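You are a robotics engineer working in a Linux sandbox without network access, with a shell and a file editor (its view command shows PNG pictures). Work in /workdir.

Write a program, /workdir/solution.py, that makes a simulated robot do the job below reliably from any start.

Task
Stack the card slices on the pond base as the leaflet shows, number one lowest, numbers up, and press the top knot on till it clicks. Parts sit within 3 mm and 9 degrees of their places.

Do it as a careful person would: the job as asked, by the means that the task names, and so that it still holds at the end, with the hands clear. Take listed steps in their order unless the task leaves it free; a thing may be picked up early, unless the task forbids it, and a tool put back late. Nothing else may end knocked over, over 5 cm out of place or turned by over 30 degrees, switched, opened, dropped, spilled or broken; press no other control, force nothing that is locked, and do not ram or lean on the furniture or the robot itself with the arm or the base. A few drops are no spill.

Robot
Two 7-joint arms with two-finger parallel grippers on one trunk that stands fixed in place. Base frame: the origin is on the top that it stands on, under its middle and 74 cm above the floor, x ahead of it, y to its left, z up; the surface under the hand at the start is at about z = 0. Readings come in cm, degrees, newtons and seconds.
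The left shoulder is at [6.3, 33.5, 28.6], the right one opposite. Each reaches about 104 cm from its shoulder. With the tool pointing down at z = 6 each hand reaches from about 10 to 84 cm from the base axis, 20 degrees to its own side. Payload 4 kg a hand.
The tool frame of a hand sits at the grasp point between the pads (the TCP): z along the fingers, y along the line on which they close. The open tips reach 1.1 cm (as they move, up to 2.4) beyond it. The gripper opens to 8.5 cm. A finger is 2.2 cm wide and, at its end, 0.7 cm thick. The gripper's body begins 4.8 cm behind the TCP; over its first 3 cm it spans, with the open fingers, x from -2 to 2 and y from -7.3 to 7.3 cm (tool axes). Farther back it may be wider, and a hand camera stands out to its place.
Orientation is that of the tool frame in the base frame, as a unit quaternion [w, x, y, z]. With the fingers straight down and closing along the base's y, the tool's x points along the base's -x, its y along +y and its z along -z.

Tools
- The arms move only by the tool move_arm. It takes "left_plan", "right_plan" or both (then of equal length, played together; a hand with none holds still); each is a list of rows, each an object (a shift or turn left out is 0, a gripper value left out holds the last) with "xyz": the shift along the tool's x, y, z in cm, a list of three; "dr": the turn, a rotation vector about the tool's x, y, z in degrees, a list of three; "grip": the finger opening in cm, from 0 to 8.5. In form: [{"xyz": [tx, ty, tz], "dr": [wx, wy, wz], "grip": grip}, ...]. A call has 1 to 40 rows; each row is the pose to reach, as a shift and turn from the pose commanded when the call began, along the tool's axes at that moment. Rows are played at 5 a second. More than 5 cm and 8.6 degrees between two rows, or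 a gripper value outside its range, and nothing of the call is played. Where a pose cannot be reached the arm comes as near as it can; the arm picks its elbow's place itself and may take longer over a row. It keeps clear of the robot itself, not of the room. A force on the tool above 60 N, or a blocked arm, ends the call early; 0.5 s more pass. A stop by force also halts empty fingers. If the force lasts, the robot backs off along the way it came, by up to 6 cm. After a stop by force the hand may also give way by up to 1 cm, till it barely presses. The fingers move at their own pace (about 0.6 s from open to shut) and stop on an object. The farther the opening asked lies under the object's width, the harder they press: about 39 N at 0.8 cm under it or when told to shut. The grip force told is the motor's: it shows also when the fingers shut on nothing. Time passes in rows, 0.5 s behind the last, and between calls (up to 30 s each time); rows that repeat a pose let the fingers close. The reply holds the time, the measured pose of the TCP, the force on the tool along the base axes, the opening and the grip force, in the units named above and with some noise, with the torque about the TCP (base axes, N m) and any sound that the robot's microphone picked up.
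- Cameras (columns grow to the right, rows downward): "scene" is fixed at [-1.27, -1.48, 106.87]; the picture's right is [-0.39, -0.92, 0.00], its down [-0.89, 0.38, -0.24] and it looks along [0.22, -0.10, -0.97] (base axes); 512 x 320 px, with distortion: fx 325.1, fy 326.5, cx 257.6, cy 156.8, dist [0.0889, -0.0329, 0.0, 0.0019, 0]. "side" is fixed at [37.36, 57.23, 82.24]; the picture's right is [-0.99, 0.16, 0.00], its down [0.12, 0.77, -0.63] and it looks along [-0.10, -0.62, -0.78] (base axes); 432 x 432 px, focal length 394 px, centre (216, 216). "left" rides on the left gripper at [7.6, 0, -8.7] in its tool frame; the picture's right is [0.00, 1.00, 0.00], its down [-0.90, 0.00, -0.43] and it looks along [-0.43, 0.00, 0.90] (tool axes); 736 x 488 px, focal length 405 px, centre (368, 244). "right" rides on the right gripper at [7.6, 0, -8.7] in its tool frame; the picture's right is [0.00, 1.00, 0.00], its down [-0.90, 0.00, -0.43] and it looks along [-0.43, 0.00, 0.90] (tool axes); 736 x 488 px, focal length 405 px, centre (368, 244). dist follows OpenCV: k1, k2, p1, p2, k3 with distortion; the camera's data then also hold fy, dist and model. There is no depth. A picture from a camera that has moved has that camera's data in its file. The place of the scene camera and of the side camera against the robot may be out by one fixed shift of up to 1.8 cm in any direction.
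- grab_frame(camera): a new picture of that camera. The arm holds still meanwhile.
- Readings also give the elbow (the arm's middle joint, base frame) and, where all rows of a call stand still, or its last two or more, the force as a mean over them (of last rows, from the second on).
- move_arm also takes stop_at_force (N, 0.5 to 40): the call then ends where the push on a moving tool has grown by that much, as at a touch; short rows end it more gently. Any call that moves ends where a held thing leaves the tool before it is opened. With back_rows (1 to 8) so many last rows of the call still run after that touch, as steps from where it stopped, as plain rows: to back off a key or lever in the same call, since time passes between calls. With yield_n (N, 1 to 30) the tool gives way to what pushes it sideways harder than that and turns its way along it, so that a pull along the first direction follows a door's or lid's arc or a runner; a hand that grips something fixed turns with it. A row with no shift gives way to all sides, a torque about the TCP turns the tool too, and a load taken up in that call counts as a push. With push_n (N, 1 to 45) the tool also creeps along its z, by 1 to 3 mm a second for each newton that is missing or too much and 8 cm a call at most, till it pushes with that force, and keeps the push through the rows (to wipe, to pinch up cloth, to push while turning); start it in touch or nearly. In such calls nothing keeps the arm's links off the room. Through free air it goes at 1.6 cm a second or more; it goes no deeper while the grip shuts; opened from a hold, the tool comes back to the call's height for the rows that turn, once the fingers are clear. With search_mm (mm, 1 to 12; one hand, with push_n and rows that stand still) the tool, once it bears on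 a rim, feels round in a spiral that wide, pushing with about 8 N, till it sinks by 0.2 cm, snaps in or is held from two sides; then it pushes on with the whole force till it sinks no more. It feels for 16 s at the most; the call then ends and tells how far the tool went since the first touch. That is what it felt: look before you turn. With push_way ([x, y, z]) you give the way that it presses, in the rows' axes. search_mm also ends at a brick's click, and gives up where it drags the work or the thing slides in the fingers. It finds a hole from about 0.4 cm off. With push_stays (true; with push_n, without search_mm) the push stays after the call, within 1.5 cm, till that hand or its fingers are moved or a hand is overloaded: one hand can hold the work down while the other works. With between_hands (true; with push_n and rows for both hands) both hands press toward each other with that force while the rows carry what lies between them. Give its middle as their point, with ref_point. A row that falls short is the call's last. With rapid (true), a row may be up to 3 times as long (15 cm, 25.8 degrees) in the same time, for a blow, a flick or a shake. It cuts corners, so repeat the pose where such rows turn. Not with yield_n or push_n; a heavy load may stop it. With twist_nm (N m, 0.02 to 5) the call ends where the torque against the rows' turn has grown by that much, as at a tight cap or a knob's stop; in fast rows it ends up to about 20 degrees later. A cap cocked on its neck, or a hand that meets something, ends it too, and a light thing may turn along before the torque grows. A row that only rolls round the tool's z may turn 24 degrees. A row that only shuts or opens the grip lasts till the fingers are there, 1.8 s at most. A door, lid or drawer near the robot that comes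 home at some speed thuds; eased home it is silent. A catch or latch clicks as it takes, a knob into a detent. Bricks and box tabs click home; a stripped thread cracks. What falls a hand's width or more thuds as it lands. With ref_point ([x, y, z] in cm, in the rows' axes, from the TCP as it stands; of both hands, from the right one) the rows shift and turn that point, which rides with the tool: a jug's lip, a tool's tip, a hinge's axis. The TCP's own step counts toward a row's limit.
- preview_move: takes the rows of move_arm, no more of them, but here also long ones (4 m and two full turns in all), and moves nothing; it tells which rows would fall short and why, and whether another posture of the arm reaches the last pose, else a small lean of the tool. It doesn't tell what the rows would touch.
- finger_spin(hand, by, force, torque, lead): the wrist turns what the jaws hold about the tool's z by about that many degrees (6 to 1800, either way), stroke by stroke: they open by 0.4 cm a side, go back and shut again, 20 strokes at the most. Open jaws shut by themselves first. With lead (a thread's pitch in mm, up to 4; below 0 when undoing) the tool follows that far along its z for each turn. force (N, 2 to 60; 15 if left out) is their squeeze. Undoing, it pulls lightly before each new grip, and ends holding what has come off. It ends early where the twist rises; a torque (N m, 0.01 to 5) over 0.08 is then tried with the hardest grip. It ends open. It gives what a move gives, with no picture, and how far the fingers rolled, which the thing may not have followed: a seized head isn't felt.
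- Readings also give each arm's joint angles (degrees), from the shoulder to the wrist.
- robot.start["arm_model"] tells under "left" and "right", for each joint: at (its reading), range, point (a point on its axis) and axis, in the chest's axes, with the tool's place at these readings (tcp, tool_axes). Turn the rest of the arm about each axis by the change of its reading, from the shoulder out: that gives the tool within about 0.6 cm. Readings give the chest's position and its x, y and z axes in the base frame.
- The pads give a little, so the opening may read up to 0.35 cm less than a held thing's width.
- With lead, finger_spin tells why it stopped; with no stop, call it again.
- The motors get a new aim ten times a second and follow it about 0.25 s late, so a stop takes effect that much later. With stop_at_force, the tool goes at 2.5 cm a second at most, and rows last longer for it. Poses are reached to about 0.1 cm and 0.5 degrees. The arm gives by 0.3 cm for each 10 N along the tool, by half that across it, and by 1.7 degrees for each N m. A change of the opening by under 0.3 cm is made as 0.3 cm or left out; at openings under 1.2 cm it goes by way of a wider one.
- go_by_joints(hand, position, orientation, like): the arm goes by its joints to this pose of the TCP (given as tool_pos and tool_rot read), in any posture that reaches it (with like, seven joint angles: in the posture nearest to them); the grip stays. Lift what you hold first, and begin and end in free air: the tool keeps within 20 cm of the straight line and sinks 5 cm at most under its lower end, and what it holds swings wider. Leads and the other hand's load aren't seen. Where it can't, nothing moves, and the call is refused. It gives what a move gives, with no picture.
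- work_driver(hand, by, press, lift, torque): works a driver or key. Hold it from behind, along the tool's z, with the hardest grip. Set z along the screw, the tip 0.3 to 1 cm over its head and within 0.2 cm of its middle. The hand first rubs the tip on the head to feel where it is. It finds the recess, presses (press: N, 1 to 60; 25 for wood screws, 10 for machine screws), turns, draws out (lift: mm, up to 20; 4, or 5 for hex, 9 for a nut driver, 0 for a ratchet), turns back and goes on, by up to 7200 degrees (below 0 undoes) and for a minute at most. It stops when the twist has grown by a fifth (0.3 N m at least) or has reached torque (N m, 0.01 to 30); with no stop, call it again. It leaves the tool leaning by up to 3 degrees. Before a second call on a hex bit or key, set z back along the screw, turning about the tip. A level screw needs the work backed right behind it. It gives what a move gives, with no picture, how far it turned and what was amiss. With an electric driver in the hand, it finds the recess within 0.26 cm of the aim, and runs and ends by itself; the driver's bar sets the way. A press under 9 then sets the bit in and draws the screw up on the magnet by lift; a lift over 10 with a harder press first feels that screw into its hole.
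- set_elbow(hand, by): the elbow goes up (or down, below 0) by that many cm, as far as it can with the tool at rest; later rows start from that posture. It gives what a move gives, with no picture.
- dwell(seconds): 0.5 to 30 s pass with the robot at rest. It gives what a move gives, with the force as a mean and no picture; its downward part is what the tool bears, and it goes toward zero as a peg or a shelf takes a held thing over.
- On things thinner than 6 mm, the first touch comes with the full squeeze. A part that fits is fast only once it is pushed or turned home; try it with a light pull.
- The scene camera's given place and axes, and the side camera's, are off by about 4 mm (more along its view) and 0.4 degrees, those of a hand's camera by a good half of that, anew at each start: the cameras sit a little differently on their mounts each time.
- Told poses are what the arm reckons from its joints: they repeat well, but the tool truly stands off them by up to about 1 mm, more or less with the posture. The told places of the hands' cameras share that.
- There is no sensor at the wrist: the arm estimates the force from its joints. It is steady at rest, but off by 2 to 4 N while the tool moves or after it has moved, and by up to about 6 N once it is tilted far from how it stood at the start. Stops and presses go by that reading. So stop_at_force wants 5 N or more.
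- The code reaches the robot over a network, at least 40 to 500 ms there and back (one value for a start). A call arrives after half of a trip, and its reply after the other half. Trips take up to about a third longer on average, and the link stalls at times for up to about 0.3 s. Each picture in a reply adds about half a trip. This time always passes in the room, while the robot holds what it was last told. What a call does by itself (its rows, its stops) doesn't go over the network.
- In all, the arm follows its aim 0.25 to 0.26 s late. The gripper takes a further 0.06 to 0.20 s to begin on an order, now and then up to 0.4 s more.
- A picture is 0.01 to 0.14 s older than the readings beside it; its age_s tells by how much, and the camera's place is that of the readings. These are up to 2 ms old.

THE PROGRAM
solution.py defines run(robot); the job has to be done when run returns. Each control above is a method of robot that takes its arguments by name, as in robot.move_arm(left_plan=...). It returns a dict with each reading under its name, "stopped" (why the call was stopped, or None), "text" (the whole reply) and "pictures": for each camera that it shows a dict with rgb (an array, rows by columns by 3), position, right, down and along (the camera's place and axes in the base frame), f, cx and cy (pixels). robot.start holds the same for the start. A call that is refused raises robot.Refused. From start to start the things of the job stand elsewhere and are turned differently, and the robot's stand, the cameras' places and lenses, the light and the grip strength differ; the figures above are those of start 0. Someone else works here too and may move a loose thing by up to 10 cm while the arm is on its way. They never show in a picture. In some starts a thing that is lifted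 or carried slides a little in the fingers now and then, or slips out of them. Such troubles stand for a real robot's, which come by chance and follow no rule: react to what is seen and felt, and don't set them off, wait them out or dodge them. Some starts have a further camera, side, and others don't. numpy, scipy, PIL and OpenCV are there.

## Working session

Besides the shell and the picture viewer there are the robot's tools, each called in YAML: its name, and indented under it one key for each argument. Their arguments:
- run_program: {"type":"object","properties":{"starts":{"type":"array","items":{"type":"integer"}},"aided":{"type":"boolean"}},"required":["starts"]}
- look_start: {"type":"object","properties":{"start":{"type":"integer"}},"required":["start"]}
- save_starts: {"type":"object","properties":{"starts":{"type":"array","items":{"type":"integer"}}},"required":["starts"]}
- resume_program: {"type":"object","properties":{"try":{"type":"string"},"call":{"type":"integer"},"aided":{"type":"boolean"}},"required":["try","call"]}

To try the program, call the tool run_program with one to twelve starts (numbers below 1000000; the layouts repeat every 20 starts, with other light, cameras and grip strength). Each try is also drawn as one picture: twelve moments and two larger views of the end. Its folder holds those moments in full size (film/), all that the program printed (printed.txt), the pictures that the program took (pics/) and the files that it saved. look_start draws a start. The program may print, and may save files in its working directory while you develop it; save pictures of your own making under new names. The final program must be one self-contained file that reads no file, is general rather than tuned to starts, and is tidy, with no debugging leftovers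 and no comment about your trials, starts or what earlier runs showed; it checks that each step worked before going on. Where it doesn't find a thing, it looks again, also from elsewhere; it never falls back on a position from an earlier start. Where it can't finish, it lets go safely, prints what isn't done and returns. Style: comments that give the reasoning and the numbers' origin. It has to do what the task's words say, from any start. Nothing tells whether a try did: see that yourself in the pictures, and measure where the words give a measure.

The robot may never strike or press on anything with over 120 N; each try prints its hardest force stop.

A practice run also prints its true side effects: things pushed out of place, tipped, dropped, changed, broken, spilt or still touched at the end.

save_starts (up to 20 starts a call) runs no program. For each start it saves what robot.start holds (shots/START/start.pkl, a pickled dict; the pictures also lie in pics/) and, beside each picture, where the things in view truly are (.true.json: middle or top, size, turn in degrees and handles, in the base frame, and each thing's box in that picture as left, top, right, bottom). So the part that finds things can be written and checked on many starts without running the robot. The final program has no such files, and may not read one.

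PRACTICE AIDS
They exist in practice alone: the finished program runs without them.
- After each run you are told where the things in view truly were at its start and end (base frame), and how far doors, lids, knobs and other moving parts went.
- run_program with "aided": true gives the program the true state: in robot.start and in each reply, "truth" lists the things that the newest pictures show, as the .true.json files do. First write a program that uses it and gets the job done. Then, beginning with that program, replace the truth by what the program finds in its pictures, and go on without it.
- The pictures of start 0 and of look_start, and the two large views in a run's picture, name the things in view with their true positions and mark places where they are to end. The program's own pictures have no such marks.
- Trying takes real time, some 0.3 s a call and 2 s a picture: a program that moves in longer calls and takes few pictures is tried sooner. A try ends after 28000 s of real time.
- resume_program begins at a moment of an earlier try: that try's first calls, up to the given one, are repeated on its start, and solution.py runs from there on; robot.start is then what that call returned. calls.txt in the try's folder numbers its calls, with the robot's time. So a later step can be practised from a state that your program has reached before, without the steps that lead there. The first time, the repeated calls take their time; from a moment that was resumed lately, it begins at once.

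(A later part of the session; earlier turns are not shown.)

```bash
cd /workdir; cat parts/40_find.py parts/50_world.py
```

```text
# --------------------------------------------------------------------------
# Finding things that may lie anywhere on the table.
# --------------------------------------------------------------------------

TABLE = (0.0, 70.0, -66.0, 66.0)   # the x and y range that is searched
# Spreads for fits: a thing that stands on the table, one that stands level, one that may lean.
UPRIGHT = (2.0, 2.0, 0.01, 0.05, 0.05, 3.0)
LEVEL = (1.0, 1.0, 0.3, 0.05, 0.05, 5.0)
LOOSE = (0.6, 0.6, 0.8, 10.0, 10.0, 10.0)


def table_grid(height, per_cm, area=TABLE):
    x, y = np.arange(area[0], area[1], 1 / per_cm), np.arange(area[2], area[3], 1 / per_cm)
    return np.stack(np.broadcast_arrays(x[None], y[:, None], height), -1)


def colour_slopes(views, grid, colour):
    """How a mix of colours rises along x and y of a level grid. All strong edges count alike."""
    slopes = looks = 0
    for view in views:
        pixels = view.project(grid)
        shown = cv2.erode(view.shows(pixels).astype(np.uint8), np.ones((3, 3), np.uint8))
        slope = np.stack(np.gradient(cv2.GaussianBlur(view.sample(pixels) @ np.float32(colour), (0, 0), 0.8))[::-1])
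        slopes = slopes + shown * slope / np.maximum(np.hypot(*slope), 8)
        looks = looks + shown
    return (slopes / np.maximum(looks, 1)).astype(np.float32)


def likely_places(views, points, normals, colour, yaws, count):
    """Slide an outline over the table to where that mix of colours falls most along its normals."""
    per_cm = 1.5
    half = int(per_cm * np.linalg.norm(points[:, :2], axis=1).max()) + 2
    slopes = {z: np.pad(colour_slopes(views, table_grid(z, per_cm), colour), ((0, 0), (half, half), (half, half)))
              for z in np.unique(points[:, 2])}
    grid = table_grid(0, per_cm)
    rows, columns = grid.shape[:2]
    scores = np.zeros((len(yaws), rows, columns), np.float32)
    for score, yaw in zip(scores, yaws):
        cells = np.round(apply(turn("z", yaw), points) * per_cm).astype(int) + half
        for (column, row, _), z, normal in zip(cells, points[:, 2], apply(turn("z", yaw), normals).tolist()):
            window = slopes[z][:, row:row + rows, column:column + columns]
            score -= normal[0] * window[0] + normal[1] * window[1]
    places = []
    for _ in range(count):
        i, row, column = np.unravel_index(np.argmax(scores), scores.shape)
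        places.append(shift(*grid[row, column, :2]) @ turn("z", yaws[i]))
        scores[:, np.linalg.norm(grid - grid[row, column], axis=-1) < 8] = -np.inf
    return places


def quality(found):
    """The share of a fit's edges in view that lie in place, over all views."""
    return np.sum(found.score * found.seen) / max(np.sum(found.seen), 0.3)


def best_fit(fits, bar):
    """Of the fits that are good enough, the pose with the most edges found; else None."""
    fits = [found for found in fits if quality(found) > bar]
    return max(fits, key=lambda found: np.sum(found.score * found.seen)).pose if fits else None


def find_board(views):
    rim = spaced(rectangle(*BOARD), 1.5)
    places = likely_places(views, rim, outwards(rim), (-1, 0, 1), range(-90, 90, 3), 1)
    return best_fit([fit(board_edges, T, views, UPRIGHT, reach=1.2) for T in places], 0.4)


def find_leaflet(views, board):
    # Any long edge looks like the sheet's lower one, so its short sides count as much.
    y = np.arange(-LEAFLET_HALF, LEAFLET_HALF + 0.1, 2)
    points = np.concatenate([np.c_[0 * y, y, 0 * y + LEAFLET_FOOT]] + [leaflet_face(z)[2:] for z in (2, 4, 6, 8)])
    normals = np.array([[-1, 0, 0]] * len(y) + [[0, -2.5, 0], [0, 2.5, 0]] * 4)
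    places = likely_places(views, points, normals, (-1, 0, 1), range(-60, 61, 3), 12)
    places = [T for T in places if (abs((inv(board) @ T)[:2, 3]) - BOARD[:2]).max() > 1.5][:3]  # not the board's edge
    return best_fit([fit(leaflet_edges, T, views, UPRIGHT, reach=1.5, rounds=8) for T in places], 0.4)


def find_base(views, stack):
    """The pond's oval fits either way round; the posts tell which is right."""
    level = BOARD[2] + POND[2]
    rim = spaced(ring(POND[0], POND[1], level), 1.0)
    places = likely_places(views, rim, outwards(rim), (0, 0, 1), range(0, 180, 10), 1)
    starts = [T @ turn("z", way) @ shift(-POND[3], 0, level) for T in places for way in (0, 180)]
    return best_fit([fit(base_edges(stack), T, views, LEVEL, reach=0.8, rounds=8) for T in starts], 0.5)


def dark_spots(view):
    """The pixels of spots as large as a slice's hole that are dark among something bright and warm."""
    per_cm, (x, y) = 8, view.eye[:2]
    reach = 1.5 * view.eye[2]  # farther off, the view is too flat to show holes
    area = (max(x - reach, TABLE[0]), min(x + reach, TABLE[1]), max(y - reach, TABLE[2]), min(y + reach, TABLE[3]))
    pixels = view.project(table_grid(1.5, per_cm, area))
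    image = cv2.GaussianBlur(view.sample(pixels), (0, 0), 0.8)
    filled = cv2.morphologyEx(image, cv2.MORPH_CLOSE, cv2.getStructuringElement(cv2.MORPH_ELLIPSE, (15, 15)))
    dark = cv2.GaussianBlur(1 - image[..., 0] / (filled[..., 0] + 1), (0, 0), 2.0)
    peak = (dark == cv2.dilate(dark, np.ones((9, 9), np.uint8))) & (dark > 0.15) & view.shows(pixels)
    spots = []
    for row, column in np.argwhere(peak & (filled[..., 0] > np.maximum(filled[..., 2] - 5, 90))):
        around = np.round(ring(0.95, 0.95, n=12)[:, :2] * per_cm).astype(int) + [row, column]
        around = np.clip(around, 0, np.array(dark.shape) - 1)
        reds = np.sort(image[around[:, 0], around[:, 1], 0])
        if reds[3] > 1.2 * image[row, column, 0]:  # the number may darken a quarter of the ring
            spots.append(pixels[row, column])
    return spots


LEANS = np.array([(turn("z", way) @ turn("y", lean))[:3, 2] for lean, ways in ((0, 1), (13, 6), (26, 10), (39, 12))
                  for way in np.arange(ways) * 360 / ways])
RIM_STEPS = {number: spaced(RIM[number], 0.7 if number in BODY else 0.5) for number in SLICES}
RIM_BANDS = {number: np.array([rim + THICK * UP + side * outwards(rim) for side in (-0.22, 0.22)])
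             for number, rim in RIM_STEPS.items()}


def slice_guesses(view, spot, others, number, grounds):
    """Poses of a slice that rests on the ground with its square hole at that spot.

    A body slice has its round hole at one of the other spots.
    """
    ray, rays = view.ray(spot), np.array([view.ray(other) for other in (others if number in BODY else [spot])])
    cases = np.indices((len(LEANS), len(rays), len(grounds))).reshape(3, -1)
    normals, second, ground = LEANS[cases[0]], rays[cases[1]], grounds[cases[2]]
    height = ground + THICK
    for _ in range(2):  # the hole's height and the slice's heading depend on each other
        hole = view.eye + np.outer((height - view.eye[2]) / ray[2], ray)
        depth = np.sum((hole - view.eye) * normals, 1) / np.minimum(np.sum(normals * second, 1), -0.05)
        heading = view.eye + depth[:, None] * second - hole if number in BODY else np.cross([0, HOLE_GAP, 0], normals)
        rots = np.stack([unit(heading), np.cross(normals, unit(heading)), normals], 2)
        height = ground + THICK * normals[:, 2] - (rots[:, 2] @ RIM_STEPS[number].T).min(1)
    poses = np.tile(np.eye(4), (len(rots), 1, 1))
    poses[:, :3, :3], poses[:, :3, 3] = rots, hole - THICK * normals
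    return poses[abs(np.linalg.norm(heading, axis=1) - HOLE_GAP) < 0.4] if number in BODY else poses


def best_guess(view, number, poses):
    """The pose with the most of its rim between the face's colour and another, and that share."""
    pixels = view.project(RIM_BANDS[number][:, None] @ poses[:, :3, :3].transpose(0, 2, 1) + poses[:, None, :3, 3])
    inner, outer = view.sample(pixels)
    face = np.median(inner, 1, keepdims=True)
    alike = np.clip(1.5 - np.linalg.norm(inner - face, axis=-1) / 50, 0, 1) * (inner[..., 0] > inner[..., 2] - 5)
    shown = view.shows(pixels[1])
    score = np.sum(shown * alike * np.clip(np.linalg.norm(outer - inner, axis=-1) / 30, 0, 1), 1)
    score = score / np.maximum(shown.sum(1), 0.7 * shown.shape[1]) - 0.3 * (1 - poses[:, 2, 2])
    return poses[np.argmax(score)], score.max()


def number_box(number):
    """Points all over the printed number: between the holes, or beside a disc's hole."""
    if number in BODY:
        return table_grid(THICK, 8, (1.2, 2.6, -0.9, 0.9)).reshape(-1, 3)
    width = (0.2 if number < EYES else 0.33) * DISC[number]
    return table_grid(THICK, 12, (-width, width, -0.88 * DISC[number], -0.72)).reshape(-1, 3)


def darkness(views, T, points):
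    """How much darker than the slice's face these points of it are, as a mean over the last axis."""
    total = weights = 0
    for view in views:
        pixels = view.project(apply(T, points))
        face = np.percentile(view.sample(view.project(apply(T, ring(1.1, 1.1, THICK))))[:, 0], 80)
        weight = view.shows(pixels) * view.scale(T[:3, 3])**2
        total = total + np.sum(weight * (1 - view.sample(pixels)[..., 0] / (face + 1)), -1)
        weights = weights + np.sum(weight, -1)
    return total / np.maximum(weights, 1e-6)


def number_shows(view, T, number):
    """Whether the number is printed on this side of a slice; None if its place is hidden."""
    pixels = view.project(apply(T, number_box(number)))
    shown = view.shows(pixels)
    if shown.mean() < 0.7:
        return None
    dark, light = np.percentile(view.sample(pixels)[shown, 0], (8, 90))
    # Far print blurs: its contrast is over 0.012 for each pixel per cm, that of a shadow under 0.007.
    return 1 - dark / (light + 1) > min(0.01 * view.scale(T[:3, 3]), 0.33)


def is_orange(colours):
    """Between red and yellow in hue, and far more saturated than the wood."""
    red, green, blue = np.moveaxis(colours, -1, 0)
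    hue = (green - blue) / np.maximum(red - blue, 1)
    return (red > 80) & (red - blue > 0.45 * red) & (hue > 0.15) & (hue < 0.58)


def beak_shows(views, T):
    """The share of the beak's top that is orange, if the slice lies like this."""
    top = apply(T, ring(0.4, 0.4, BEAK_SHAPE[2], -3.1, 8))
    return max(is_orange(view.sample(view.project(top))).mean() for view in views)


def turned_to_number(views, T, number):
    """Turn a disc about its axis till the square hole's corners, the number and a beak lie as they should."""
    turns = [turn("z", yaw) for yaw in range(0, 360, 5)]
    compass = ring(0.63, 0.63, THICK, n=8)  # in the hole towards its corners, on the face between them
    corners, sides, printed = (darkness(views, T, np.array([apply(t, p) for t in turns]))
                               for p in (compass[1::2], compass[::2], number_box(number)))
    beak = [0.2 * beak_shows(views, T @ t) for t in turns] if number == BEAK else 0
    return T @ turns[np.argmax(corners - sides + printed + beak)]


def fit_slice(views, T, number, spread=LOOSE, reach=0.4):
    """Fit a slice of which the place is roughly known, but not which side is up, nor a disc's heading."""
    T, pivot = facing(T, views[-1].eye), middle_of(number)
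    if number in DISC:
        plain = fit(slice_edges(number, plain=True), T, views, spread, reach, 4, pivot=pivot).pose
        T, reach = turned_to_number(views, plain, number), 0.15
    found = fit(slice_edges(number), T, views, spread, reach, pivot=pivot)
    shows = [number_shows(view, found.pose, number) for view in views]
    if not any(shows) and any(answer is not None for answer in shows):
        found.pose = found.pose @ TURN_OVER
    return found


def merit_of(found, number, views, world):
    """How sure it is that a fit shows this part: about 1 for the right one, under 0.6 for none."""
    # A slice of nearly the same size fits too, but then it floats or is sunk in.
    merit = quality(found) - 0.2 * max(abs(world.air_under(number, found.pose)) - 0.3, 0)
    if number == BEAK:
        merit += 0.4 * beak_shows(views, found.pose) - 0.2
    return merit - 0.4 * (1 - found.seen.max())


def grounds_at(view, spot, world):
    """The heights of the surfaces on which a slice with its hole at that spot may rest."""
    near = np.concatenate([view.cast(spot, z) + ring(2.5, 2.5, n=8) for z in (1.5, 4.0, 6.5, 9.5)])
    heights = world.support(near)
    heights = heights[near[:, 2] - heights < 2.6]
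    # What lies on the pond or the stack may as well lean against it from the board.
    return np.unique(np.r_[heights, min(heights.min(), BOARD[2])].round(1))


def find_slices(view, numbers, world):
    """The slices with these numbers that a view shows, as {number: (merit, pose)}."""
    spots = dark_spots(view)
    places = [view.cast(spot, 1.5) for spot in spots]
    options = []
    for spot, place in zip(spots, places):
        others = [s for s, p in zip(spots, places) if 0.5 < np.linalg.norm(p - place) / HOLE_GAP < 1.6]
        grounds = grounds_at(view, spot, world)
        guesses = {n: slice_guesses(view, spot, others, n, grounds) for n in numbers if others or n in DISC}
        guesses = {n: best_guess(view, n, poses) for n, poses in guesses.items() if len(poses)}
        bar = max([0.4] + [0.8 * score for _, score in guesses.values()])
        options += [(score, n, spot, T) for n, (T, score) in guesses.items() if score >= bar]
    fits, taken = [], np.zeros_like(view.hidden)
    for _, number, spot, T in sorted(options, key=lambda option: -option[0]):
        if view.shows(spot, taken):
            found = fit_slice([view], T, number)
            fits.append((merit_of(found, number, [view], world), number, spot, found.pose))
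            if number in BODY and fits[-1][0] > 0.93:  # no need to try its number and round hole too
                taken |= view.cover([apply(found.pose, solids_of(number)[0])])
    chosen, taken = {}, np.zeros_like(view.hidden)
    for merit, number, spot, T in sorted(fits, key=lambda entry: -entry[0]):
        if merit > 0.55 and number not in chosen and view.shows(spot, taken):
            chosen[number] = (merit, T)
            taken |= view.cover([apply(T, solids_of(number)[0])])
    return chosen


def find_knot(view, world):
    """The knot as (merit, pose), or None. The beak, the pond's arrow and the leaflet are orange too."""
    known = [apply(T, s) for n, T in world.parts.items() if n != KNOT for s in solids_of(n)]
    known += [apply(world.base, ARROW), apply(world.seat(KNOT), knot_solid())]
    known += [apply(world.seat(BEAK), beak_solid())] if world.stack >= BEAK else []
    orange = is_orange(cv2.GaussianBlur(view.image, (0, 0), 0.8)) & ((view.cover(known, 3) | view.hidden) == 0)
    blobs = cv2.morphologyEx(orange.astype(np.uint8), cv2.MORPH_OPEN, np.ones((3, 3), np.uint8))
    _, _, stats, centres = cv2.connectedComponentsWithStats(blobs)
    options = []
    for area, pixel in zip(stats[1:, cv2.CC_STAT_AREA], centres[1:]):
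        middle = view.cast(pixel, world.ground(view.cast(pixel, KNOT_RADIUS)) + KNOT_RADIUS)
        # Its outline covers 2.4 to 3.8 square cm.
        if 1.0 < area / view.scale(middle)**2 < 7.0 and TABLE[0] < middle[0] < TABLE[1]:
            found = fit_knot([view], middle)
            options.append((merit_of(found, KNOT, [view], world), found.pose))
    return max((option for option in options if option[0] > 0.6), key=lambda option: option[0], default=None)


def fit_knot(views, middle):
    """The knot rests on its side, on its cone or on its foot, with any heading."""
    rests = [(0, 0)] + [(yaw, tilt) for yaw in range(0, 360, 45) for tilt in (90, 125)]
    spread, pivot = (0.5, 0.5, 0.4, 12.0, 12.0, 25.0), middle_of(KNOT)
    starts = [pose(middle) @ turn("z", yaw) @ turn("y", tilt) @ pose(-pivot) for yaw, tilt in rests]
    return max((fit(knot_edges, T, views, spread, 0.4, 5, pivot=pivot) for T in starts), key=quality)


def find_on_post(views, number, world):
    """The pose of a part that has the post through its hole, whether down on its seat or stuck on the way; or None."""
    seat, spread = world.seat(number), (0.08, 0.08, 0.5, 3.0, 3.0, 3.0)
    edges_of = knot_edges if number == KNOT else slice_edges(number, shaded=True)
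    fits = []
    for height in np.arange(0, world.post_top()[2] - seat[2, 3], 0.4):
        found = fit(edges_of, shift(z=height) @ seat, views, spread, 0.25)
        if world.on_post(found.pose) and found.pose[2, 3] > seat[2, 3] - 0.4:  # lower, it is the slice before
            fits.append(found)
            if quality(found) > 0.8:
                break
    return best_fit(fits, 0.6)


def find_in_hand(view, number, held):
    """Fit a part between the fingers. It may have slid along the pads, by up to about 1 cm."""
    spread, pivot, fits = (0.3, 0.1, 0.3, 3.0, 6.0, 6.0), middle_of(number), []
    for along, out in ((0, 0), (0.5, 0), (-0.5, 0), (0, 0.5), (0.6, 0.5), (-0.6, 0.5), (1.1, 0.3), (-1.1, 0.3)):
        T = shift(along, 0, out) @ held
        # The lit face's edges lead the fit home from farther off than edges of any kind.
        starts = [T] if number == KNOT else [T, fit(slice_edges(number), T, [view], spread, 0.4, pivot=pivot).pose]
        fits += [fit(edges_in_hand(number), start, [view], spread, 0.25, 8, pivot=pivot) for start in starts]
        if max(map(quality, fits)) > 0.85:
            break
    return max(fits, key=quality)

# --------------------------------------------------------------------------
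# What stands where, and how near a hand comes to it.
# --------------------------------------------------------------------------

def sheet(corners, step):
    """Points all over a flat four-sided face."""
    a, b, _, d = corners
    u, v = (np.linspace(0, 1, int(np.linalg.norm(side) / step) + 2) for side in (b - a, d - a))
    return (a + u[:, None, None] * (b - a) + v[None, :, None] * (d - a)).reshape(-1, 3)


def skin_of(number):
    """Points about 4 mm apart on a part's surface."""
    if number == KNOT:
        return np.r_[knot_solid()[::4], ring(KNOT_RADIUS, KNOT_RADIUS, KNOT_SHOULDER / 2, n=12)]
    rim, middle = RIM[number], middle_of(number) * [1, 1, 0]
    face = [spaced(middle + share * (rim - middle), 0.8) + THICK * UP for share in (0.25, 0.5, 0.75)]
    wall = [spaced(rim, 0.4) + z * UP for z in (0, THICK / 2, THICK)]
    return np.concatenate(face + wall + solids_of(number)[1:])


def balls(points, radius=0.0):
    return np.c_[points, np.full(len(points), radius)]


SKIN = {number: skin_of(number) for number in PARTS}
POSTS_SKIN = np.concatenate([rectangle(POST, POST, z) for z in np.arange(0, POST_HEIGHT + 0.1, 0.55)]
                            + [ring(PEG, PEG, z, n=8) for z in (PEG_TOP - 0.5, PEG_TOP)]
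                            + [ring(DOWEL, DOWEL, z, HOLE_GAP, 6) for z in np.linspace(0, DOWEL_TOP, 12)])
# The leaflet is light card and gives way, so where there is no other way a finger may brush it by 3 mm.
LEAFLET_SKIN = np.concatenate([sheet(leaflet_face(4.0), 0.5), sheet(leaflet_face(), 1.0)]
                              + [spaced(leaflet_solid()[corners], 1.0) for corners in ([0, 3, 5], [1, 2, 4])]) + [0.4, 0, 0]
LEAFLET_TREE = cKDTree(LEAFLET_SKIN)
WRIST_RADIUS = 7.5   # round the wrist's middle joint, with the end of the forearm
DOUBT = 0.5   # the two arms' cameras disagree by up to this much about a place
WALL_BEHIND, WALL_RIGHT = 40.0, 67.0  # from the board's middle
# The mast between the arms, as a row of balls, and the surfaces of the two columns that the arms stand on.
TRUNK = np.concatenate([balls(np.linspace((0, 0, 0), (0, 0, 70), 30), 7.0)]
                       + [balls(ring(4.9, 4.9, z, 6.3, 24) + [0, y, 0]) for y in (-33.5, 33.5) for z in range(0, 30, 2)])


class Hand:
    """A hand, with what it holds, as blocks in the tool frame."""

    def __init__(self, opening, load=None, held=None):
        blocks = finger_blocks(opening) + HAND_BODY
        if load:
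            (x0, y0, z0), (x1, y1, z1) = SKIN[load].min(0), SKIN[load].max(0)
            blocks = blocks + [apply(held, block((x0, x1, y0, y1, z0), (x0, x1, y0, y1, z1)))]
        blocks = np.array(blocks)
        a, b, c = (blocks[:, corners] for corners in ([0, 4, 0, 2, 0, 1], [1, 5, 1, 3, 2, 3], [2, 6, 4, 6, 4, 5]))
        normals = unit(np.cross(b - a, c - a))
        normals *= np.sign(np.sum(normals * (a - blocks.mean(1, keepdims=True)), -1, keepdims=True))
        self.normals, self.offsets = normals.reshape(-1, 3), np.sum(normals * a, -1).ravel()
        self.corners = blocks.reshape(-1, 3)
        self.low, self.high = self.corners.min(0), self.corners.max(0)

    def room(self, T, obstacles):
        """The distance to the nearest of these balls, if that is under 2 cm."""
        local, margin = apply(inv(T), obstacles[:, :3]), obstacles[:, 3:] + 2
        near = ((local > self.low - margin) & (local < self.high + margin)).all(1)
        if not near.any():
            return 2.0
        sides = (local[near] @ self.normals.T - self.offsets).reshape(near.sum(), -1, 6)
        beyond = np.maximum(np.maximum(sides[..., ::2], sides[..., 1::2]), 0)  # each pair of opposite faces
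        return min(2.0, np.min(np.linalg.norm(beyond, axis=2).min(1) - obstacles[near, 3]))

    def lowest(self, T):
        return apply(T, self.corners)[:, 2].min()


EMPTY_HANDS = [Hand(opening) for opening in np.arange(0, FULL_OPEN + 0.05, 0.1)]


def hand_of(opening):
    return EMPTY_HANDS[int(round(10 * np.clip(opening, 0, FULL_OPEN)))]


class World:
    def __init__(self):
        self.board = self.leaflet = self.base = None
        self.parts = {}   # the poses of the loose parts, by number
        self.stack = 0    # how many parts are on the post

    def seat(self, number):
        return self.base @ shift(z=POST_HEIGHT if number == KNOT else (number - 1) * THICK)

    def stacked(self):
        return [(number, self.seat(number)) for number in PARTS[:self.stack]]

    def post_top(self):
        return apply(self.base, PEG_TOP * UP)

    def on_post(self, T):
        x, y, z = (inv(self.base) @ T)[:3, 3]
        return np.hypot(x, y) < 0.4 and z < PEG_TOP

    def ground(self, points, margin=0.0):
        """The height of the table, the board or the pond under these points, with the last two wider by a margin."""
        on_board = (abs(apply(inv(self.board), points)[..., :2]) < np.add(BOARD[:2], margin)).all(-1)
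        oval = (apply(inv(self.base), points)[..., :2] - [POND[3], 0]) / np.add(POND[:2], margin)
        return np.where(np.sum(oval**2, -1) < 1, BOARD[2] + POND[2], on_board * BOARD[2])

    def support(self, points, loose=(), margin=0.0):
        """The same, but counting the stack and these loose slices, each (number, pose)."""
        height = self.ground(points, margin)
        for number, T in [*self.stacked(), *loose]:
            if number != KNOT:
                local, normals = apply(inv(face_up(T)), points), outwards(RIM[number])
                within = (local @ normals.T - np.sum(RIM[number] * normals, 1)).max(1) < margin
                top = points[:, 2] - local[:, 2] + THICK
                height = np.where(within & (local[:, 2] > 0.1), np.maximum(height, top), height)
        return height

    def air_under(self, number, T):
        """The gap between a part and what it should rest on; below 0 it would be sunk in."""
        if self.on_post(T) and T[2, 3] > self.seat(number)[2, 3] - 0.4:
            return 0.0
        # A part that is noted at the very same place is this one under another number, not one beneath it.
        beneath = [(n, P) for n, P in self.parts.items()
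                   if n != number and 1.5 < np.linalg.norm(centre_of(n, P) - centre_of(number, T)) < 12]
        points = apply(T, SKIN[number])
        least, most = (np.min(points[:, 2] - self.support(points, beneath, margin)) for margin in (DOUBT, -DOUBT))
        return np.clip(0, least, most)

    def note(self, number, T):
        """Enter a loose part. Its height is seen only to some millimetres, so it is set on what bears it."""
        self.parts[number] = shift(z=-np.clip(self.air_under(number, T), -0.6, 0.6)) @ T


class Obstacles:
    """All that a hand must keep off just now, but for the part that it is after."""

    def __init__(self, world, other_arm, but=None):
        self.world = world
        self.things, self.steps = np.r_[TRUNK, other_arm], np.zeros((0, 4))
        if world.base is not None:
            loose = [apply(T, SKIN[n]) for n, T in world.parts.items() if n != but]
            fixed = [apply(world.base, POSTS_SKIN), apply(world.leaflet, LEAFLET_SKIN)]
            self.things = np.r_[self.things, balls(np.concatenate(loose + fixed))]
            stacked = [apply(T, SKIN[n]) for n, T in world.stacked()]
            edges = [apply(world.board, spaced(rectangle(*BOARD), 0.5)), apply(world.base, spaced(POND_RIM, 0.5))]
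            self.steps = balls(np.concatenate(stacked + edges))

    def room(self, hand, T):
        """The hand's distance from the things and from the walls just beyond the table."""
        room = hand.room(T, self.things)
        if self.world.base is None:
            return room
        corners = apply(inv(self.world.board) @ T, hand.corners)
        wrist = LEAFLET_TREE.query(apply(inv(self.world.leaflet) @ T, -WRIST * UP))[0] - WRIST_RADIUS
        return min(room, wrist, WALL_BEHIND - corners[:, 0].max(), WALL_RIGHT + corners[:, 1].min())

    def air(self, hand, T):
        """The hand's height over the table, the board, the pond and the stack."""
        corners = apply(T, hand.corners)
        ground = self.world.ground(corners) if self.world.base is not None else 0
        return min(hand.room(T, self.steps), np.min(corners[:, 2] - ground))
```

```bash
cd /workdir; cat parts/60_arm.py parts/70_plan.py
```

```text
# --------------------------------------------------------------------------
# Moving an arm.
# --------------------------------------------------------------------------

ROW_SHIFT, ROW_TURN = 4.5, 8.0                   # a row may have 5 cm and 8.6 degrees
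OVER_POST = BOARD[2] + POND[2] + PEG_TOP + 3.0   # long ways are made above this height
CLEAR = 1.3                                      # the distance kept from things on the way, where there is room
TOUCH = 7.0                                      # N; the force reading is off by up to 4 N while the arm moves


class Setback(Exception):
    """A step did not work out."""


def lifted(T, by):
    return shift(z=by) @ T


def straight(start, goal, step=ROW_SHIFT):
    distance, angle = gap(start, goal)
    count = int(max(1, np.ceil(distance / step), np.ceil(angle / ROW_TURN)))
    return [between(start, goal, (i + 1) / count) for i in range(count)]


class Arm:
    def __init__(self, robot, side, world):
        self.robot, self.side, self.world = robot, side, world
        self.outward = 1 if side == "left" else -1
        model = robot.start["arm_model"][side]
        self.limits = np.array(model["range"])
        self.signs = np.array([-self.outward, 1, self.outward, 1, self.outward, 1, self.outward])  # mirror images
        self.shoulder = np.array(robot.start["chest position"]) + [*model["point"][0][:2], 0]
        # Nearer the shoulder the upper arm would stand upright, and the elbow could swing out any way from there.
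        self.park = hand_pose((47, 40 * self.outward, 42), 110 * self.outward)
        self.other = None
        self.load, self.held = None, None   # the number of the part in the hand and its pose in the tool frame
        self.sounds = ""                    # all that was heard
        self.mount = MOUNT
        self.bias = np.zeros(3)             # from the tool's reading to where the camera's data have it
        self.note(robot.start)
        self.at = self.real                 # the commanded pose, from which rows count

    def note(self, reply):
        w, x, y, z = reply[self.side + "_tool_rot"]
        self.real = pose(reply[self.side + "_tool_pos"] + self.bias, Rotation.from_quat([x, y, z, w]).as_matrix())
        self.joints = np.array(reply[self.side + "_joint angles"])
        self.opening = reply[self.side + "_opening"]
        self.force = np.array(reply[self.side + "_contact_force"])  #DBG
        self.squeeze = reply[self.side + "_finger_force"]
        self.sounds += str(reply.get("heard") or "")

    def order(self, control, **arguments):
        try:
            reply = control(**arguments)
        except self.robot.Refused as refusal:
            raise Setback(f"the robot refused ({refusal})") from refusal
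        self.note(reply)
        return reply

    def picture(self):
        return self.robot.grab_frame(camera=self.side)["pictures"][self.side]

    def look(self):
        view = View(self.picture(), self.mount, self.opening)
        change = (view.tool - self.real)[:3, 3] / 2  # by halves, as readings scatter by 0.2 mm
        self.bias, self.at, self.real = self.bias + change, pose(change) @ self.at, view.tool
        return view.without([apply(view.tool @ self.held, s) for s in solids_of(self.load)]) if self.load else view

    def posture(self, T):
        """The joint angles for a pose with the elbow straight up, or None if it is out of reach."""
        way = T[:3, 3] - WRIST * T[:3, 2] - self.shoulder
        length = np.linalg.norm(way)
        cos = (length**2 - UPPER_ARM**2 - FOREARM**2) / (2 * UPPER_ARM * FOREARM)
        if abs(cos) >= 1:
            return None
        bend = np.arccos(cos)
        lean = np.arccos(way[2] / length) - np.arctan2(FOREARM * np.sin(bend), UPPER_ARM + FOREARM * cos)
        heading, lean, bend = np.degrees([np.arctan2(way[1], way[0]), lean, bend])
        M = (turn("z", heading) @ turn("y", lean + bend)).T @ T
        side = np.degrees(np.arctan2(M[1, 2], M[0, 2]))
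        flex = tilt_of(M)
        roll = np.degrees(np.arctan2(M[0, 1] - M[1, 0], -M[0, 0] - M[1, 1]))  # of the fifth and last joint together
        if abs(side) > 90 and flex < 60:  # a nearly straight wrist bends backwards rather than turning round
            side, flex = wrap(side + 180), -flex
        q = np.r_[heading, lean, 0, bend, side, flex, roll - side] * self.signs
        return q if (q[:6] > self.limits[:6, 0] + 2).all() and (q[:6] < self.limits[:6, 1] - 2).all() else None

    def chain(self, q):
        """The frames of the elbow, the wrist and the tool at these joint angles."""
        a = q * self.signs
        elbow = pose(self.shoulder) @ turn("z", a[0]) @ turn("y", a[1]) @ turn("z", a[2]) @ shift(z=UPPER_ARM)
        wrist = elbow @ turn("y", a[3]) @ shift(z=FOREARM)
        return elbow, wrist, wrist @ turn("z", a[4]) @ turn("y", a[5]) @ turn("z", a[6] + 180) @ shift(z=WRIST)

    def strain(self, T):
        """A cost for nearing a joint's limit or a straight wrist, where the arm follows badly."""
        q = self.posture(T)
        if q is None:
            return np.inf
        # With a straight wrist the fifth and last joints share one axis, and the elbow makes up for it.
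        roll = abs(q[6] + q[4] * np.interp(abs(q[5]), (10, 25), (1, 0)))
        if max(roll, abs(q[6] + q[4])) > 165:
            return np.inf
        return 0.1 * (max(roll - 125, 0) + max(abs(q[4]) - 80, 0) + 0.6 * max(25 - q[5], 0) + max(q[5] - 100, 0)
                      + 3 * max(q[3] - 136, 0) + max(35 - q[3], 0))

    def bulk(self, q):
        """The arm as a row of balls."""
        elbow, wrist, tool = self.chain(q)
        links = [self.shoulder, elbow[:3, 3], wrist[:3, 3], apply(tool, (0, 0, -10))]
        return np.concatenate([balls(np.linspace(a, b, 12), 6.0) for a, b in zip(links, links[1:])]
                              + [balls(apply(tool, [(0, 0, -3), (5, 0, -11)]), 8.0)])

    def obstacles(self, but=None):
        return Obstacles(self.world, self.other.bulk(self.other.joints), but or self.load)

    def polar(self, T):
        """A pose as the wrist's bearing and distance from the shoulder, the TCP's height, and a lean and roll."""
        x, y, _ = T[:3, 3] - WRIST * T[:3, 2] - self.shoulder
        bearing = np.degrees(np.arctan2(y, x))
        M = turn("z", -bearing) @ T @ turn("x", 180)
        lean = unit(np.cross(UP, M[:3, 2])) * np.radians(tilt_of(M))
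        return np.r_[bearing, np.hypot(x, y), T[2, 3], lean[:2], yaw_of(rotation(-lean) @ M[:3, :3])]

    def swing(self, start, goal, bulge):
        """Rows that swing about the shoulder, so that the wrist keeps its distance and doesn't wind up."""
        first, last = self.polar(start), self.polar(goal)
        rows, before = [start], start
        for share in np.linspace(0, 1, 160)[1:]:
            bearing, distance, height, x, y, roll = first + share * (last - first)
            distance += bulge * np.sin(np.pi * share)
            T = (pose(self.shoulder) @ turn("z", bearing) @ pose((distance, 0, 0), rotation((x, y, 0)))
                 @ turn("z", roll) @ turn("x", 180) @ shift(z=WRIST))
            T[2, 3] = height
            distance, angle = gap(rows[-1], T)
            if distance > ROW_SHIFT or angle > ROW_TURN:
                rows.append(before)
            before = T
        return rows[1:] + [goal]

    def route(self, start, goal, hand, obstacles):
        """Rows from start to goal that keep the hand clear, or None: straight if it is near, else up and over."""
        def room(T):
            return min(obstacles.room(hand, T), obstacles.air(hand, T))

        def is_clear(first, rows, needed):
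            steps = [T for a, b in zip([first] + rows, rows) for T in straight(a, b, 2.3)]
            return all(self.posture(T) is not None and room(T) >= min(needed, CLEAR) - 0.05 for T in steps)

        def way_up(T, extra):
            """A pose at travelling height, right over T or else aslant."""
            rise = max(OVER_POST + extra - hand.lowest(T), 0.01)
            tops = (pose(rise * slant) @ T for slant in [UP, *ring(0.3, 0.3, 1, n=8), *ring(0.7, 0.7, 1, n=8)])
            return next((top for top in tops if is_clear(T, straight(T, top), 0.7 * room(T))), None)

        if room(goal) < 0.05:
            return None
        distance, angle = gap(start, goal)
        if distance < 14 and angle < 35 and is_clear(start, straight(start, goal), 0.7 * min(room(start), room(goal))):
            return straight(start, goal)
        for extra in (0, 6, 14):
            top, over = way_up(start, extra), way_up(goal, extra)
            for bulge in (0, 7, -7) if top is not None and over is not None else ():
                rows = self.swing(top, over, bulge)
                if is_clear(top, rows, max(0.7 * min(room(top), room(over)), 0.3)):
                    return straight(start, top) + rows + straight(over, goal)
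        return None

    def plan_of(self, poses):
        moves = [inv(self.at) @ T for T in poses]
        return [{"xyz": D[:3, 3].tolist(), "dr": np.degrees(rotvec(D[:3, :3])).tolist()} for D in moves]

    def reaches(self, poses):
        """Ask the robot, which also knows where it would meet itself."""
        picked = np.unique(np.linspace(0, len(poses) - 1, 40).round().astype(int))
        try:
            reply = self.robot.preview_move(**{self.side + "_plan": self.plan_of([poses[i] for i in picked])})
        except self.robot.Refused:
            return False
        return "fall short" not in reply["text"]

    def play(self, poses, grip=None, **options):
        """Go through these poses, in as many calls as it takes. Gives the last reply."""
        while True:
            count = 1
            while count < min(40, len(poses)) and gap(self.at, poses[count])[1] < 160:
                count += 1
            plan = self.plan_of(poses[:count])
            if grip is not None:
                plan[0]["grip"] = float(np.clip(grip, 0, FULL_OPEN))
            reply = self.order(self.robot.move_arm, **{self.side + "_plan": plan}, **options)
            distance, angle = gap(self.real, poses[count - 1])
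            # Each move ends about 0.5 mm off at random, so the reading only nudges what is known to be commanded.
            arrived = not reply["stopped"] and distance < 0.4 and angle < 1.5
            self.at = between(poses[count - 1], self.real, 0.2) if arrived else self.real
            if self.load and (self.squeeze < 3 or "left the tool" in (reply["stopped"] or "")):
                self.load = None
                raise Setback("it slipped out of the fingers")
            if reply["stopped"] or count == len(poses):
                return reply
            poses = straight(self.at, poses[count]) + poses[count + 1:]

    def move(self, poses, grip=None):
        """A move through free air, which has to arrive."""
        reply = self.play(poses, grip)
        distance, angle = gap(self.at, poses[-1])
        if reply["stopped"] or distance > 1.0 or angle > 3:
            raise Setback(f"the {self.side} hand did not arrive ({reply['stopped'] or 'it fell short'})")

    def feel(self, goal, step=0.5):
        """Go slowly until the hand arrives or meets something. Gives the distance that is left."""
        self.play(straight(self.at, goal, step) + [goal], stop_at_force=TOUCH)
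        return gap(self.real, goal)[0]

    def travel(self, goal, grip=None):
        hand = Hand(max(self.opening, grip or 0), self.load, self.held)
        rows = self.route(self.at, goal, hand, self.obstacles())
        if rows is None:
            raise Setback(f"the {self.side} hand has no free way")
        self.move(rows, grip)

    def rise(self, by, step=2.0):
        self.move(straight(self.at, lifted(self.at, by), step))

    def downwards(self):
        """In the tool's axes."""
        return (-self.at[2, :3]).tolist()

    def set_grip(self, opening):
        self.play([self.at], opening)

    def elbow_off(self, wanted):
        return gap(self.chain(self.joints)[0], self.chain(wanted)[0])[0]

    def raise_elbow(self):
        """The plans count on an elbow that is up, but it drifts as the arm moves, and a wall is near."""
        wanted = self.posture(self.at)
        if wanted is not None and self.elbow_off(wanted) > 9:
            with contextlib.suppress(Setback):
                self.order(self.robot.set_elbow, hand=self.side, by=20)
                self.at = self.real

    def untwist(self):
        """Bring an arm that is in another posture into the usual one. The hand swings, so it must be high up."""
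        goal = self.at if self.posture(self.at) is not None else hand_pose(self.at[:3, 3], 25 * self.outward)
        wanted = self.posture(goal)
        if wanted is not None and (self.elbow_off(wanted) > 12 or abs(self.joints - wanted).max() > 60):
            x, y, z, w = Rotation.from_matrix(goal[:3, :3]).as_quat()
            with contextlib.suppress(Setback):
                self.order(self.robot.go_by_joints, hand=self.side, position=goal[:3, 3].tolist(),
                           orientation=[w, x, y, z], like=wanted.tolist())
                self.at = self.real

    def retire(self):
        if gap(self.at, self.park)[0] > 2:
            self.travel(self.park)
            self.raise_elbow()
            self.untwist()

# --------------------------------------------------------------------------
# Choosing a grasp that works both where a part lies and where it has to go.
# --------------------------------------------------------------------------

HOVER, LOOK = 5.0, 13.0   # distances from which the hand looks at a part before it takes it
RELEASE = 0.9             # how much wider than a part the fingers open to let it go
NUDGE = 4.0               # how far a part that can't be taken is pushed: the room that a finger needs, and some
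EASY_REACH = np.array([36.0, 0.0, 0.0])
STEEPEST = 62.0           # the smallest disc falls flat from a tilt under 90 - atan(1 / 3) = 71 degrees


class Grasp:
    """The tool's pose in a part's frame, the width between the pads and a cost for how poorly it holds."""

    def __init__(self, tool, width, cost=0.0, exact=True):
        self.tool, self.width, self.cost = tool, width, cost
        self.exact = exact  # else it only serves to lay the part down somewhere better


def pitched(pitch, width):
    """The tool pitched about the closing line, camera upwards, with the pads' lowest corners at height 0.

    A pitched pad reaches deep only near that corner, so the line of touch (x = 0) is put there.
    """
    side, inset = (1 if pitch >= 0 else -1), np.interp(abs(pitch), (0, 10, 20, 45, 70), (PAD_HALF, 0.8, 0.5, 0, -0.5))
    return shift(side * inset) @ turn("y", pitch) @ DOWN @ shift(side * PAD_HALF, 0, -tip_reach(width))


def slice_grasps(number, T):
    """Slices are taken by their edge where they are widest; anywhere else the fingers would squeeze them out."""
    upper = inv(T) @ face_up(T)
    up = (T @ upper)[2, :3]
    if number in BODY:
        headings, width = (0, 180), 2 * BODY[number][2]
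    else:
        level = np.degrees(np.arctan2(up[1], up[0]))  # closing along the line that it leans about
        headings, width = [*range(0, 360, 15), level, level + 180], 2 * DISC[number]
    for heading in headings:
        frame = upper @ shift(*middle_of(number)) @ turn("z", heading)
        slope = np.degrees(np.arcsin((T @ frame)[2, 1]))
        # A pad must not rest on an eye, which stands 38 degrees off the beak's line.
        cost = 4 * (number == EYES and 7 < abs(wrap(2 * heading)) / 2 < 70)
        for roll in [0] + ([-slope / 2, -0.75 * slope, -slope] if abs(slope) > 6 else []):
            sin, cos = abs(np.sin(np.radians(roll))), np.cos(np.radians(roll))
            across = width * cos + THICK * sin
            # Pitched farther with the camera down, the hand would see the slice edge on.
            for pitch in (-30, -20, -10, 0, 10, 20, 30, 40, 50, 55, 60, 65):
                for bite in (0.82, 0.62, 0.42):  # how far down the wall the pads reach
                    tool = frame @ turn("x", roll) @ shift(z=THICK / 2 - bite - width / 2 * sin) @ pitched(pitch, across)
                    yield Grasp(tool, across, cost + 0.06 * abs(pitch) + 0.4 * abs(roll) + 14 * (0.82 - bite),
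                                exact=T[2, 2] > 0 and abs(roll) < 8 and bite > 0.5)


def knot_grasps(T):
    """The knot is taken across its barrel, with the pads clear of its foot; failing that, any way."""
    reach, barrel = tip_reach(2 * KNOT_RADIUS), np.outer(np.linspace(0, KNOT_SHOULDER, 15), UP)
    up = np.degrees(np.arctan2(T[2, 1], T[2, 0]))
    pad = np.array([(-PAD_HALF, 0, reach), (PAD_HALF, 0, reach)])
    for round_it in ((0, -15, 15, -30, 30) if tilt_of(T) > 30 else range(0, 360, 30)):
        for slant in range(0, 101, 10):  # between the fingers and the knot's axis
            for flip in (0, 180):
                axes = turn("y", slant) @ DOWN @ turn("z", flip)
                for beyond in (0.7, 0.5):  # how far the pads pass the knot's axis
                    corners = apply(axes, pad)
                    place = shift(-beyond - corners[:, 0].min() if slant else 0, 0, 0.2 - corners[:, 2].min())
                    tool = turn("z", up + round_it) @ place @ axes
                    line = apply(inv(tool), barrel)
                    touch = KNOT_SHOULDER * np.mean((abs(line[:, 0]) < PAD_HALF - 0.1) & (line[:, 2] < reach - 0.1))
                    if touch > 0.4:
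                        yield Grasp(tool, 2 * KNOT_RADIUS, 5 * (1.2 - touch) + 0.02 * slant + 5 * (0.7 - beyond))
    for yaw in range(0, 360, 15):
        frame = inv(T) @ pose(centre_of(KNOT, T)) @ turn("z", yaw)
        skew, width = abs(frame[2, 1]), np.ptp(apply(inv(frame), knot_solid())[:, 1])  # skew 1: from end to end
        for pitch in (0, -15, 15, -30, 30, 45):
            for beyond in (0.65, 0.4):
                cost = 25 * skew * (1 - skew) + 3 * skew + 0.06 * abs(pitch) + 10 * (0.65 - beyond)
                yield Grasp(frame @ shift(z=-beyond) @ pitched(pitch, width), width, cost, exact=False)


def seat_targets(number, world):
    """The poses on the post as (cost, pose). The knot is round and may sit any way round."""
    return [(0, world.seat(number) @ turn("z", yaw)) for yaw in (range(0, 360, 15) if number == KNOT else [0])]


def clutter(world, but):
    """The places, seen from above, of all that a part should keep away from if it is to be easy to take."""
    things = [apply(T, SKIN[number][::4]) for number, T in world.parts.items() if number != but]
    things += [apply(world.base, spaced(share * POND_RIM, 1.0)) for share in (1.0, 0.6, 0.2)]
    things += [apply(world.board, spaced(rectangle(*BOARD), 1.0)), apply(world.leaflet, spaced(leaflet_solid()[4:], 1.0))]
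    return cKDTree(np.concatenate(things)[:, :2])


def fallen(number, T):
    """Where a tilted slice comes to lie: it tips over about its lowest edge."""
    skin = apply(T, SKIN[number])
    edge = pose(skin[np.argmin(skin[:, 2])])
    level = rotation(unit(np.cross(T[:3, 2], UP)) * np.radians(tilt_of(T)))
    return T if number == KNOT else edge @ pose(rot=level) @ inv(edge) @ T


def rest_targets(number, world):
    """For a grasp, the poses in which to let the part go on the most open spots within easy reach.

    A slice that lay face down is stood on its edge and a little beyond, so that it falls face up.
    """
    near, grid = clutter(world, number), table_grid(0, 1, (24, 46, -38, 39)).reshape(-1, 3)
    grid[:, 2] = world.ground(grid)
    worth = np.minimum(near.query(grid[:, :2])[0], 9) - 0.08 * np.linalg.norm(grid - world.base[:3, 3], axis=1)
    spots = []
    for _ in range(4):
        spots.append((worth.max(), grid[np.argmax(worth)]))
        worth[np.linalg.norm(grid - spots[-1][1], axis=1) < 10] = -np.inf

    def targets(grasp):
        leans = []
        for pitch in range(-70, 71, 5):
            T = hand_pose((0, 0, 0), 0, pitch) @ inv(grasp.tool)
            tilt = min(tilt_of(T), abs(tilt_of(T) - 90)) if number == KNOT else tilt_of(T)
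            bottom = apply(T, SKIN[number])[:, 2].min()
            drop = max(bottom - hand_of(grasp.width).lowest(T @ grasp.tool), 0) + 0.1
            if tilt < STEEPEST and drop < 4:
                T = shift(*-centre_of(number, fallen(number, T))[:2], drop - bottom) @ T
                leans.append((0.1 * tilt + 2 * drop + 0.03 * abs(pitch), T, fallen(number, T)))
        found = []
        for (cost, T, flat), (value, spot), yaw in itertools.product(
                sorted(leans, key=lambda lean: lean[0])[:5], spots, range(0, 360, 30)):
            move = pose(spot) @ turn("z", yaw)
            room = near.query(apply(move @ flat, SKIN[number][::8])[:, :2])[0].min()
            # A long slice is easiest to put on if it already points the right way.
            askew = abs(wrap(yaw_of(move @ flat) - yaw_of(world.base))) * (number in BODY)
            if room > 0.6:
                found.append((cost + 0.4 * (spots[0][0] - value) + 2 * max(2.5 - room, 0) + 0.01 * askew, move @ T))
        return sorted(found, key=lambda target: target[0])
    return targets


class Plan:
    def __init__(self, arm, grasp, opening, final):
        self.arm, self.grasp, self.opening = arm, grasp, opening
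        self.final = final   # whether it ends on the post
        self.target = self.way = None


def backed(T, by):
    return T @ shift(z=-by)


def over_post(T, part):
    """The hand's pose T, lifted till a part that it holds at that pose is higher than the post."""
    return lifted(T, max(OVER_POST - part[2, 3], 0))


def lift_for(T, world):
    """How far a part is first lifted: a little, or clear of the post if it is on it or close by."""
    return max(OVER_POST - T[2, 3], HOVER) if np.linalg.norm((T - world.base)[:2, 3]) < 5 else HOVER


def pose_cost(arm, obstacles, hands, T, others):
    """A cost for having the hand at T and at the other poses on its way; infinite if it can't be there."""
    cost = max(arm.strain(P) for P in [T] + others)
    if cost == np.inf or min(obstacles.air(hand, T) for hand in hands) < 0.08:
        return np.inf
    room = min(obstacles.room(hands[0], P) for P in [T] + others)
    return cost + 4 * max(0.9 - room, 0) + 15 * max(0.45 - room, 0) if room > 0.1 else np.inf


def pick_cost(plan, number, T, obstacles):
    pick, hands = T @ plan.grasp.tool, (hand_of(plan.opening), hand_of(plan.grasp.width))
    cost = pose_cost(plan.arm, obstacles, hands, pick, [backed(pick, HOVER), backed(pick, LOOK), lifted(pick, LOOK)])
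    return cost if cost < np.inf and hands[0].room(pick, balls(apply(T, SKIN[number]))) > 0.15 else np.inf


def best_target(arm, obstacles, grasp, targets, short=0.0):
    """The cost and pose of the best of the targets, each (cost, pose), if the hand may stop so far short of it."""
    best, hands = (np.inf, None), (hand_of(grasp.width + RELEASE), hand_of(grasp.width))
    for cost, T in targets:
        if cost < best[0]:
            cost += pose_cost(arm, obstacles, hands, lifted(T @ grasp.tool, short), [over_post(T @ grasp.tool, T)])
            if cost < best[0]:
                best = (cost, T)
    return best


def repeat_cost(arm, T, tried):
    """What has been tried before, each (arm, pose), did not work out; so something else is better."""
    return 3 * sum(by is arm and np.less(gap(P, T), (1.5, 14)).all() for by, P in tried)


def plans(number, final, arms, world, tried):
    """Ways to take a loose part to the post or to an open spot, the best first."""
    T, seats, rests = world.parts[number], seat_targets(number, world), rest_targets(number, world)
    grasps = [g for g in (knot_grasps(T) if number == KNOT else slice_grasps(number, T)) if g.exact or not final]
    obstacles = {arm: Obstacles(world, arm.other.bulk(arm.other.posture(arm.other.park)), number) for arm in arms}
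    queue = []
    for arm in arms:
        for grasp in grasps:
            pick = T @ grasp.tool
            if pick[2, 2] < -0.35:  # the hand comes from above
                # Other things equal, the nearer arm, and a hand that need not turn far.
                cost = grasp.cost - 0.03 * arm.outward * T[1, 3] + 0.005 * gap(arm.at, pick)[1]
                cost += repeat_cost(arm, pick, tried)
                for slack, extra in ((1.6, 0), (0.7, 2)):
                    queue.append((cost + extra, len(queue), Plan(arm, grasp, min(grasp.width + slack, FULL_OPEN), final)))
    heapq.heapify(queue)
    while queue:  # the costs that take long to work out are added only to plans that still lead
        cost, index, plan = heapq.heappop(queue)
        arm, grasp = plan.arm, plan.grasp
        if plan.target is None:
            cost += pick_cost(plan, number, T, obstacles[arm])
            if cost < np.inf:
                extra, plan.target = best_target(arm, obstacles[arm], grasp, seats if final else rests(grasp))
                if plan.target is not None:
                    heapq.heappush(queue, (cost + extra, index, plan))
            continue
        pick, place = T @ grasp.tool, plan.target @ grasp.tool
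        there = arm.route(arm.at, backed(pick, LOOK), hand_of(max(plan.opening, arm.opening)), obstacles[arm])
        on = there and arm.route(lifted(pick, lift_for(T, world)), over_post(place, plan.target),
                                 Hand(grasp.width, number, inv(grasp.tool)), obstacles[arm])
        if on:
            plan.way = there + straight(there[-1], pick) + on + straight(on[-1], place)
            yield plan


def nudges(number, points, arms, world, tried):
    """Ways to push the part at these points into the open with the shut fingers, as (arm, from, to), the best first."""
    near, shut = clutter(world, number), [hand_of(0)]
    obstacles = {arm: Obstacles(world, arm.other.bulk(arm.other.posture(arm.other.park)), number) for arm in arms}
    low, high, middle = points[:, 2].min(), points[:, 2].max(), points.mean(0)
    options = []
    for way in ring(1, 1, n=16):
        rooms = [np.minimum(near.query((points + far * way)[:, :2])[0], 3) for far in (1, 2, 3, NUDGE)]
        cost = 0.25 * np.linalg.norm((middle + NUDGE * way - EASY_REACH)[:2]) - sum(r.min() + r.mean() for r in rooms)
        # The pond is loose, and must not be pushed along with it.
        ahead = np.concatenate([points + far * way for far in (1, 2, 3, NUDGE)])
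        if (world.support(ahead, margin=-DOUBT) - ahead[:, 2]).max() > BOARD[2] + 0.1:
            continue
        for height in np.linspace(low + 0.3, high - 0.5, 3):
            met = points[(points[:, 2] > height) & (points[:, 2] < height + PAD_LENGTH)]
            aim = np.r_[met[:, :2].mean(0), height]
            aside, along = abs((points - aim) @ np.cross(way, UP)), (points - aim) @ way
            in_line = aside < aside.min() + PAD_HALF
            rear = along[in_line].min()
            if points[in_line & (along < rear + 0.8), 2].max() < height + 0.25:  # the fingers would ride up its face
                continue
            for arm, flip, pitch in itertools.product(arms, (90, -90), (0, -20, 20, 40)):
                start = pose(aim + (rear - 2.0) * way) @ turn("z", np.degrees(np.arctan2(way[1], way[0])) + flip) @ pitched(pitch, 0)
                extra = height - low + 0.05 * abs(pitch) - 0.03 * arm.outward * middle[1] + repeat_cost(arm, start, tried)
                options.append((cost + extra, arm, start, pose((NUDGE + 1.3) * way) @ start))
    for _, arm, start, end in sorted(options, key=lambda option: option[0]):
        if (all(pose_cost(arm, obstacles[arm], shut, T, [backed(T, HOVER)]) < 8 for T in [start] + straight(start, end, 1.5))
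                and min(shut[0].room(T, balls(points)) for T in (start, backed(start, HOVER / 2))) > 0.2):
            yield arm, start, end
```

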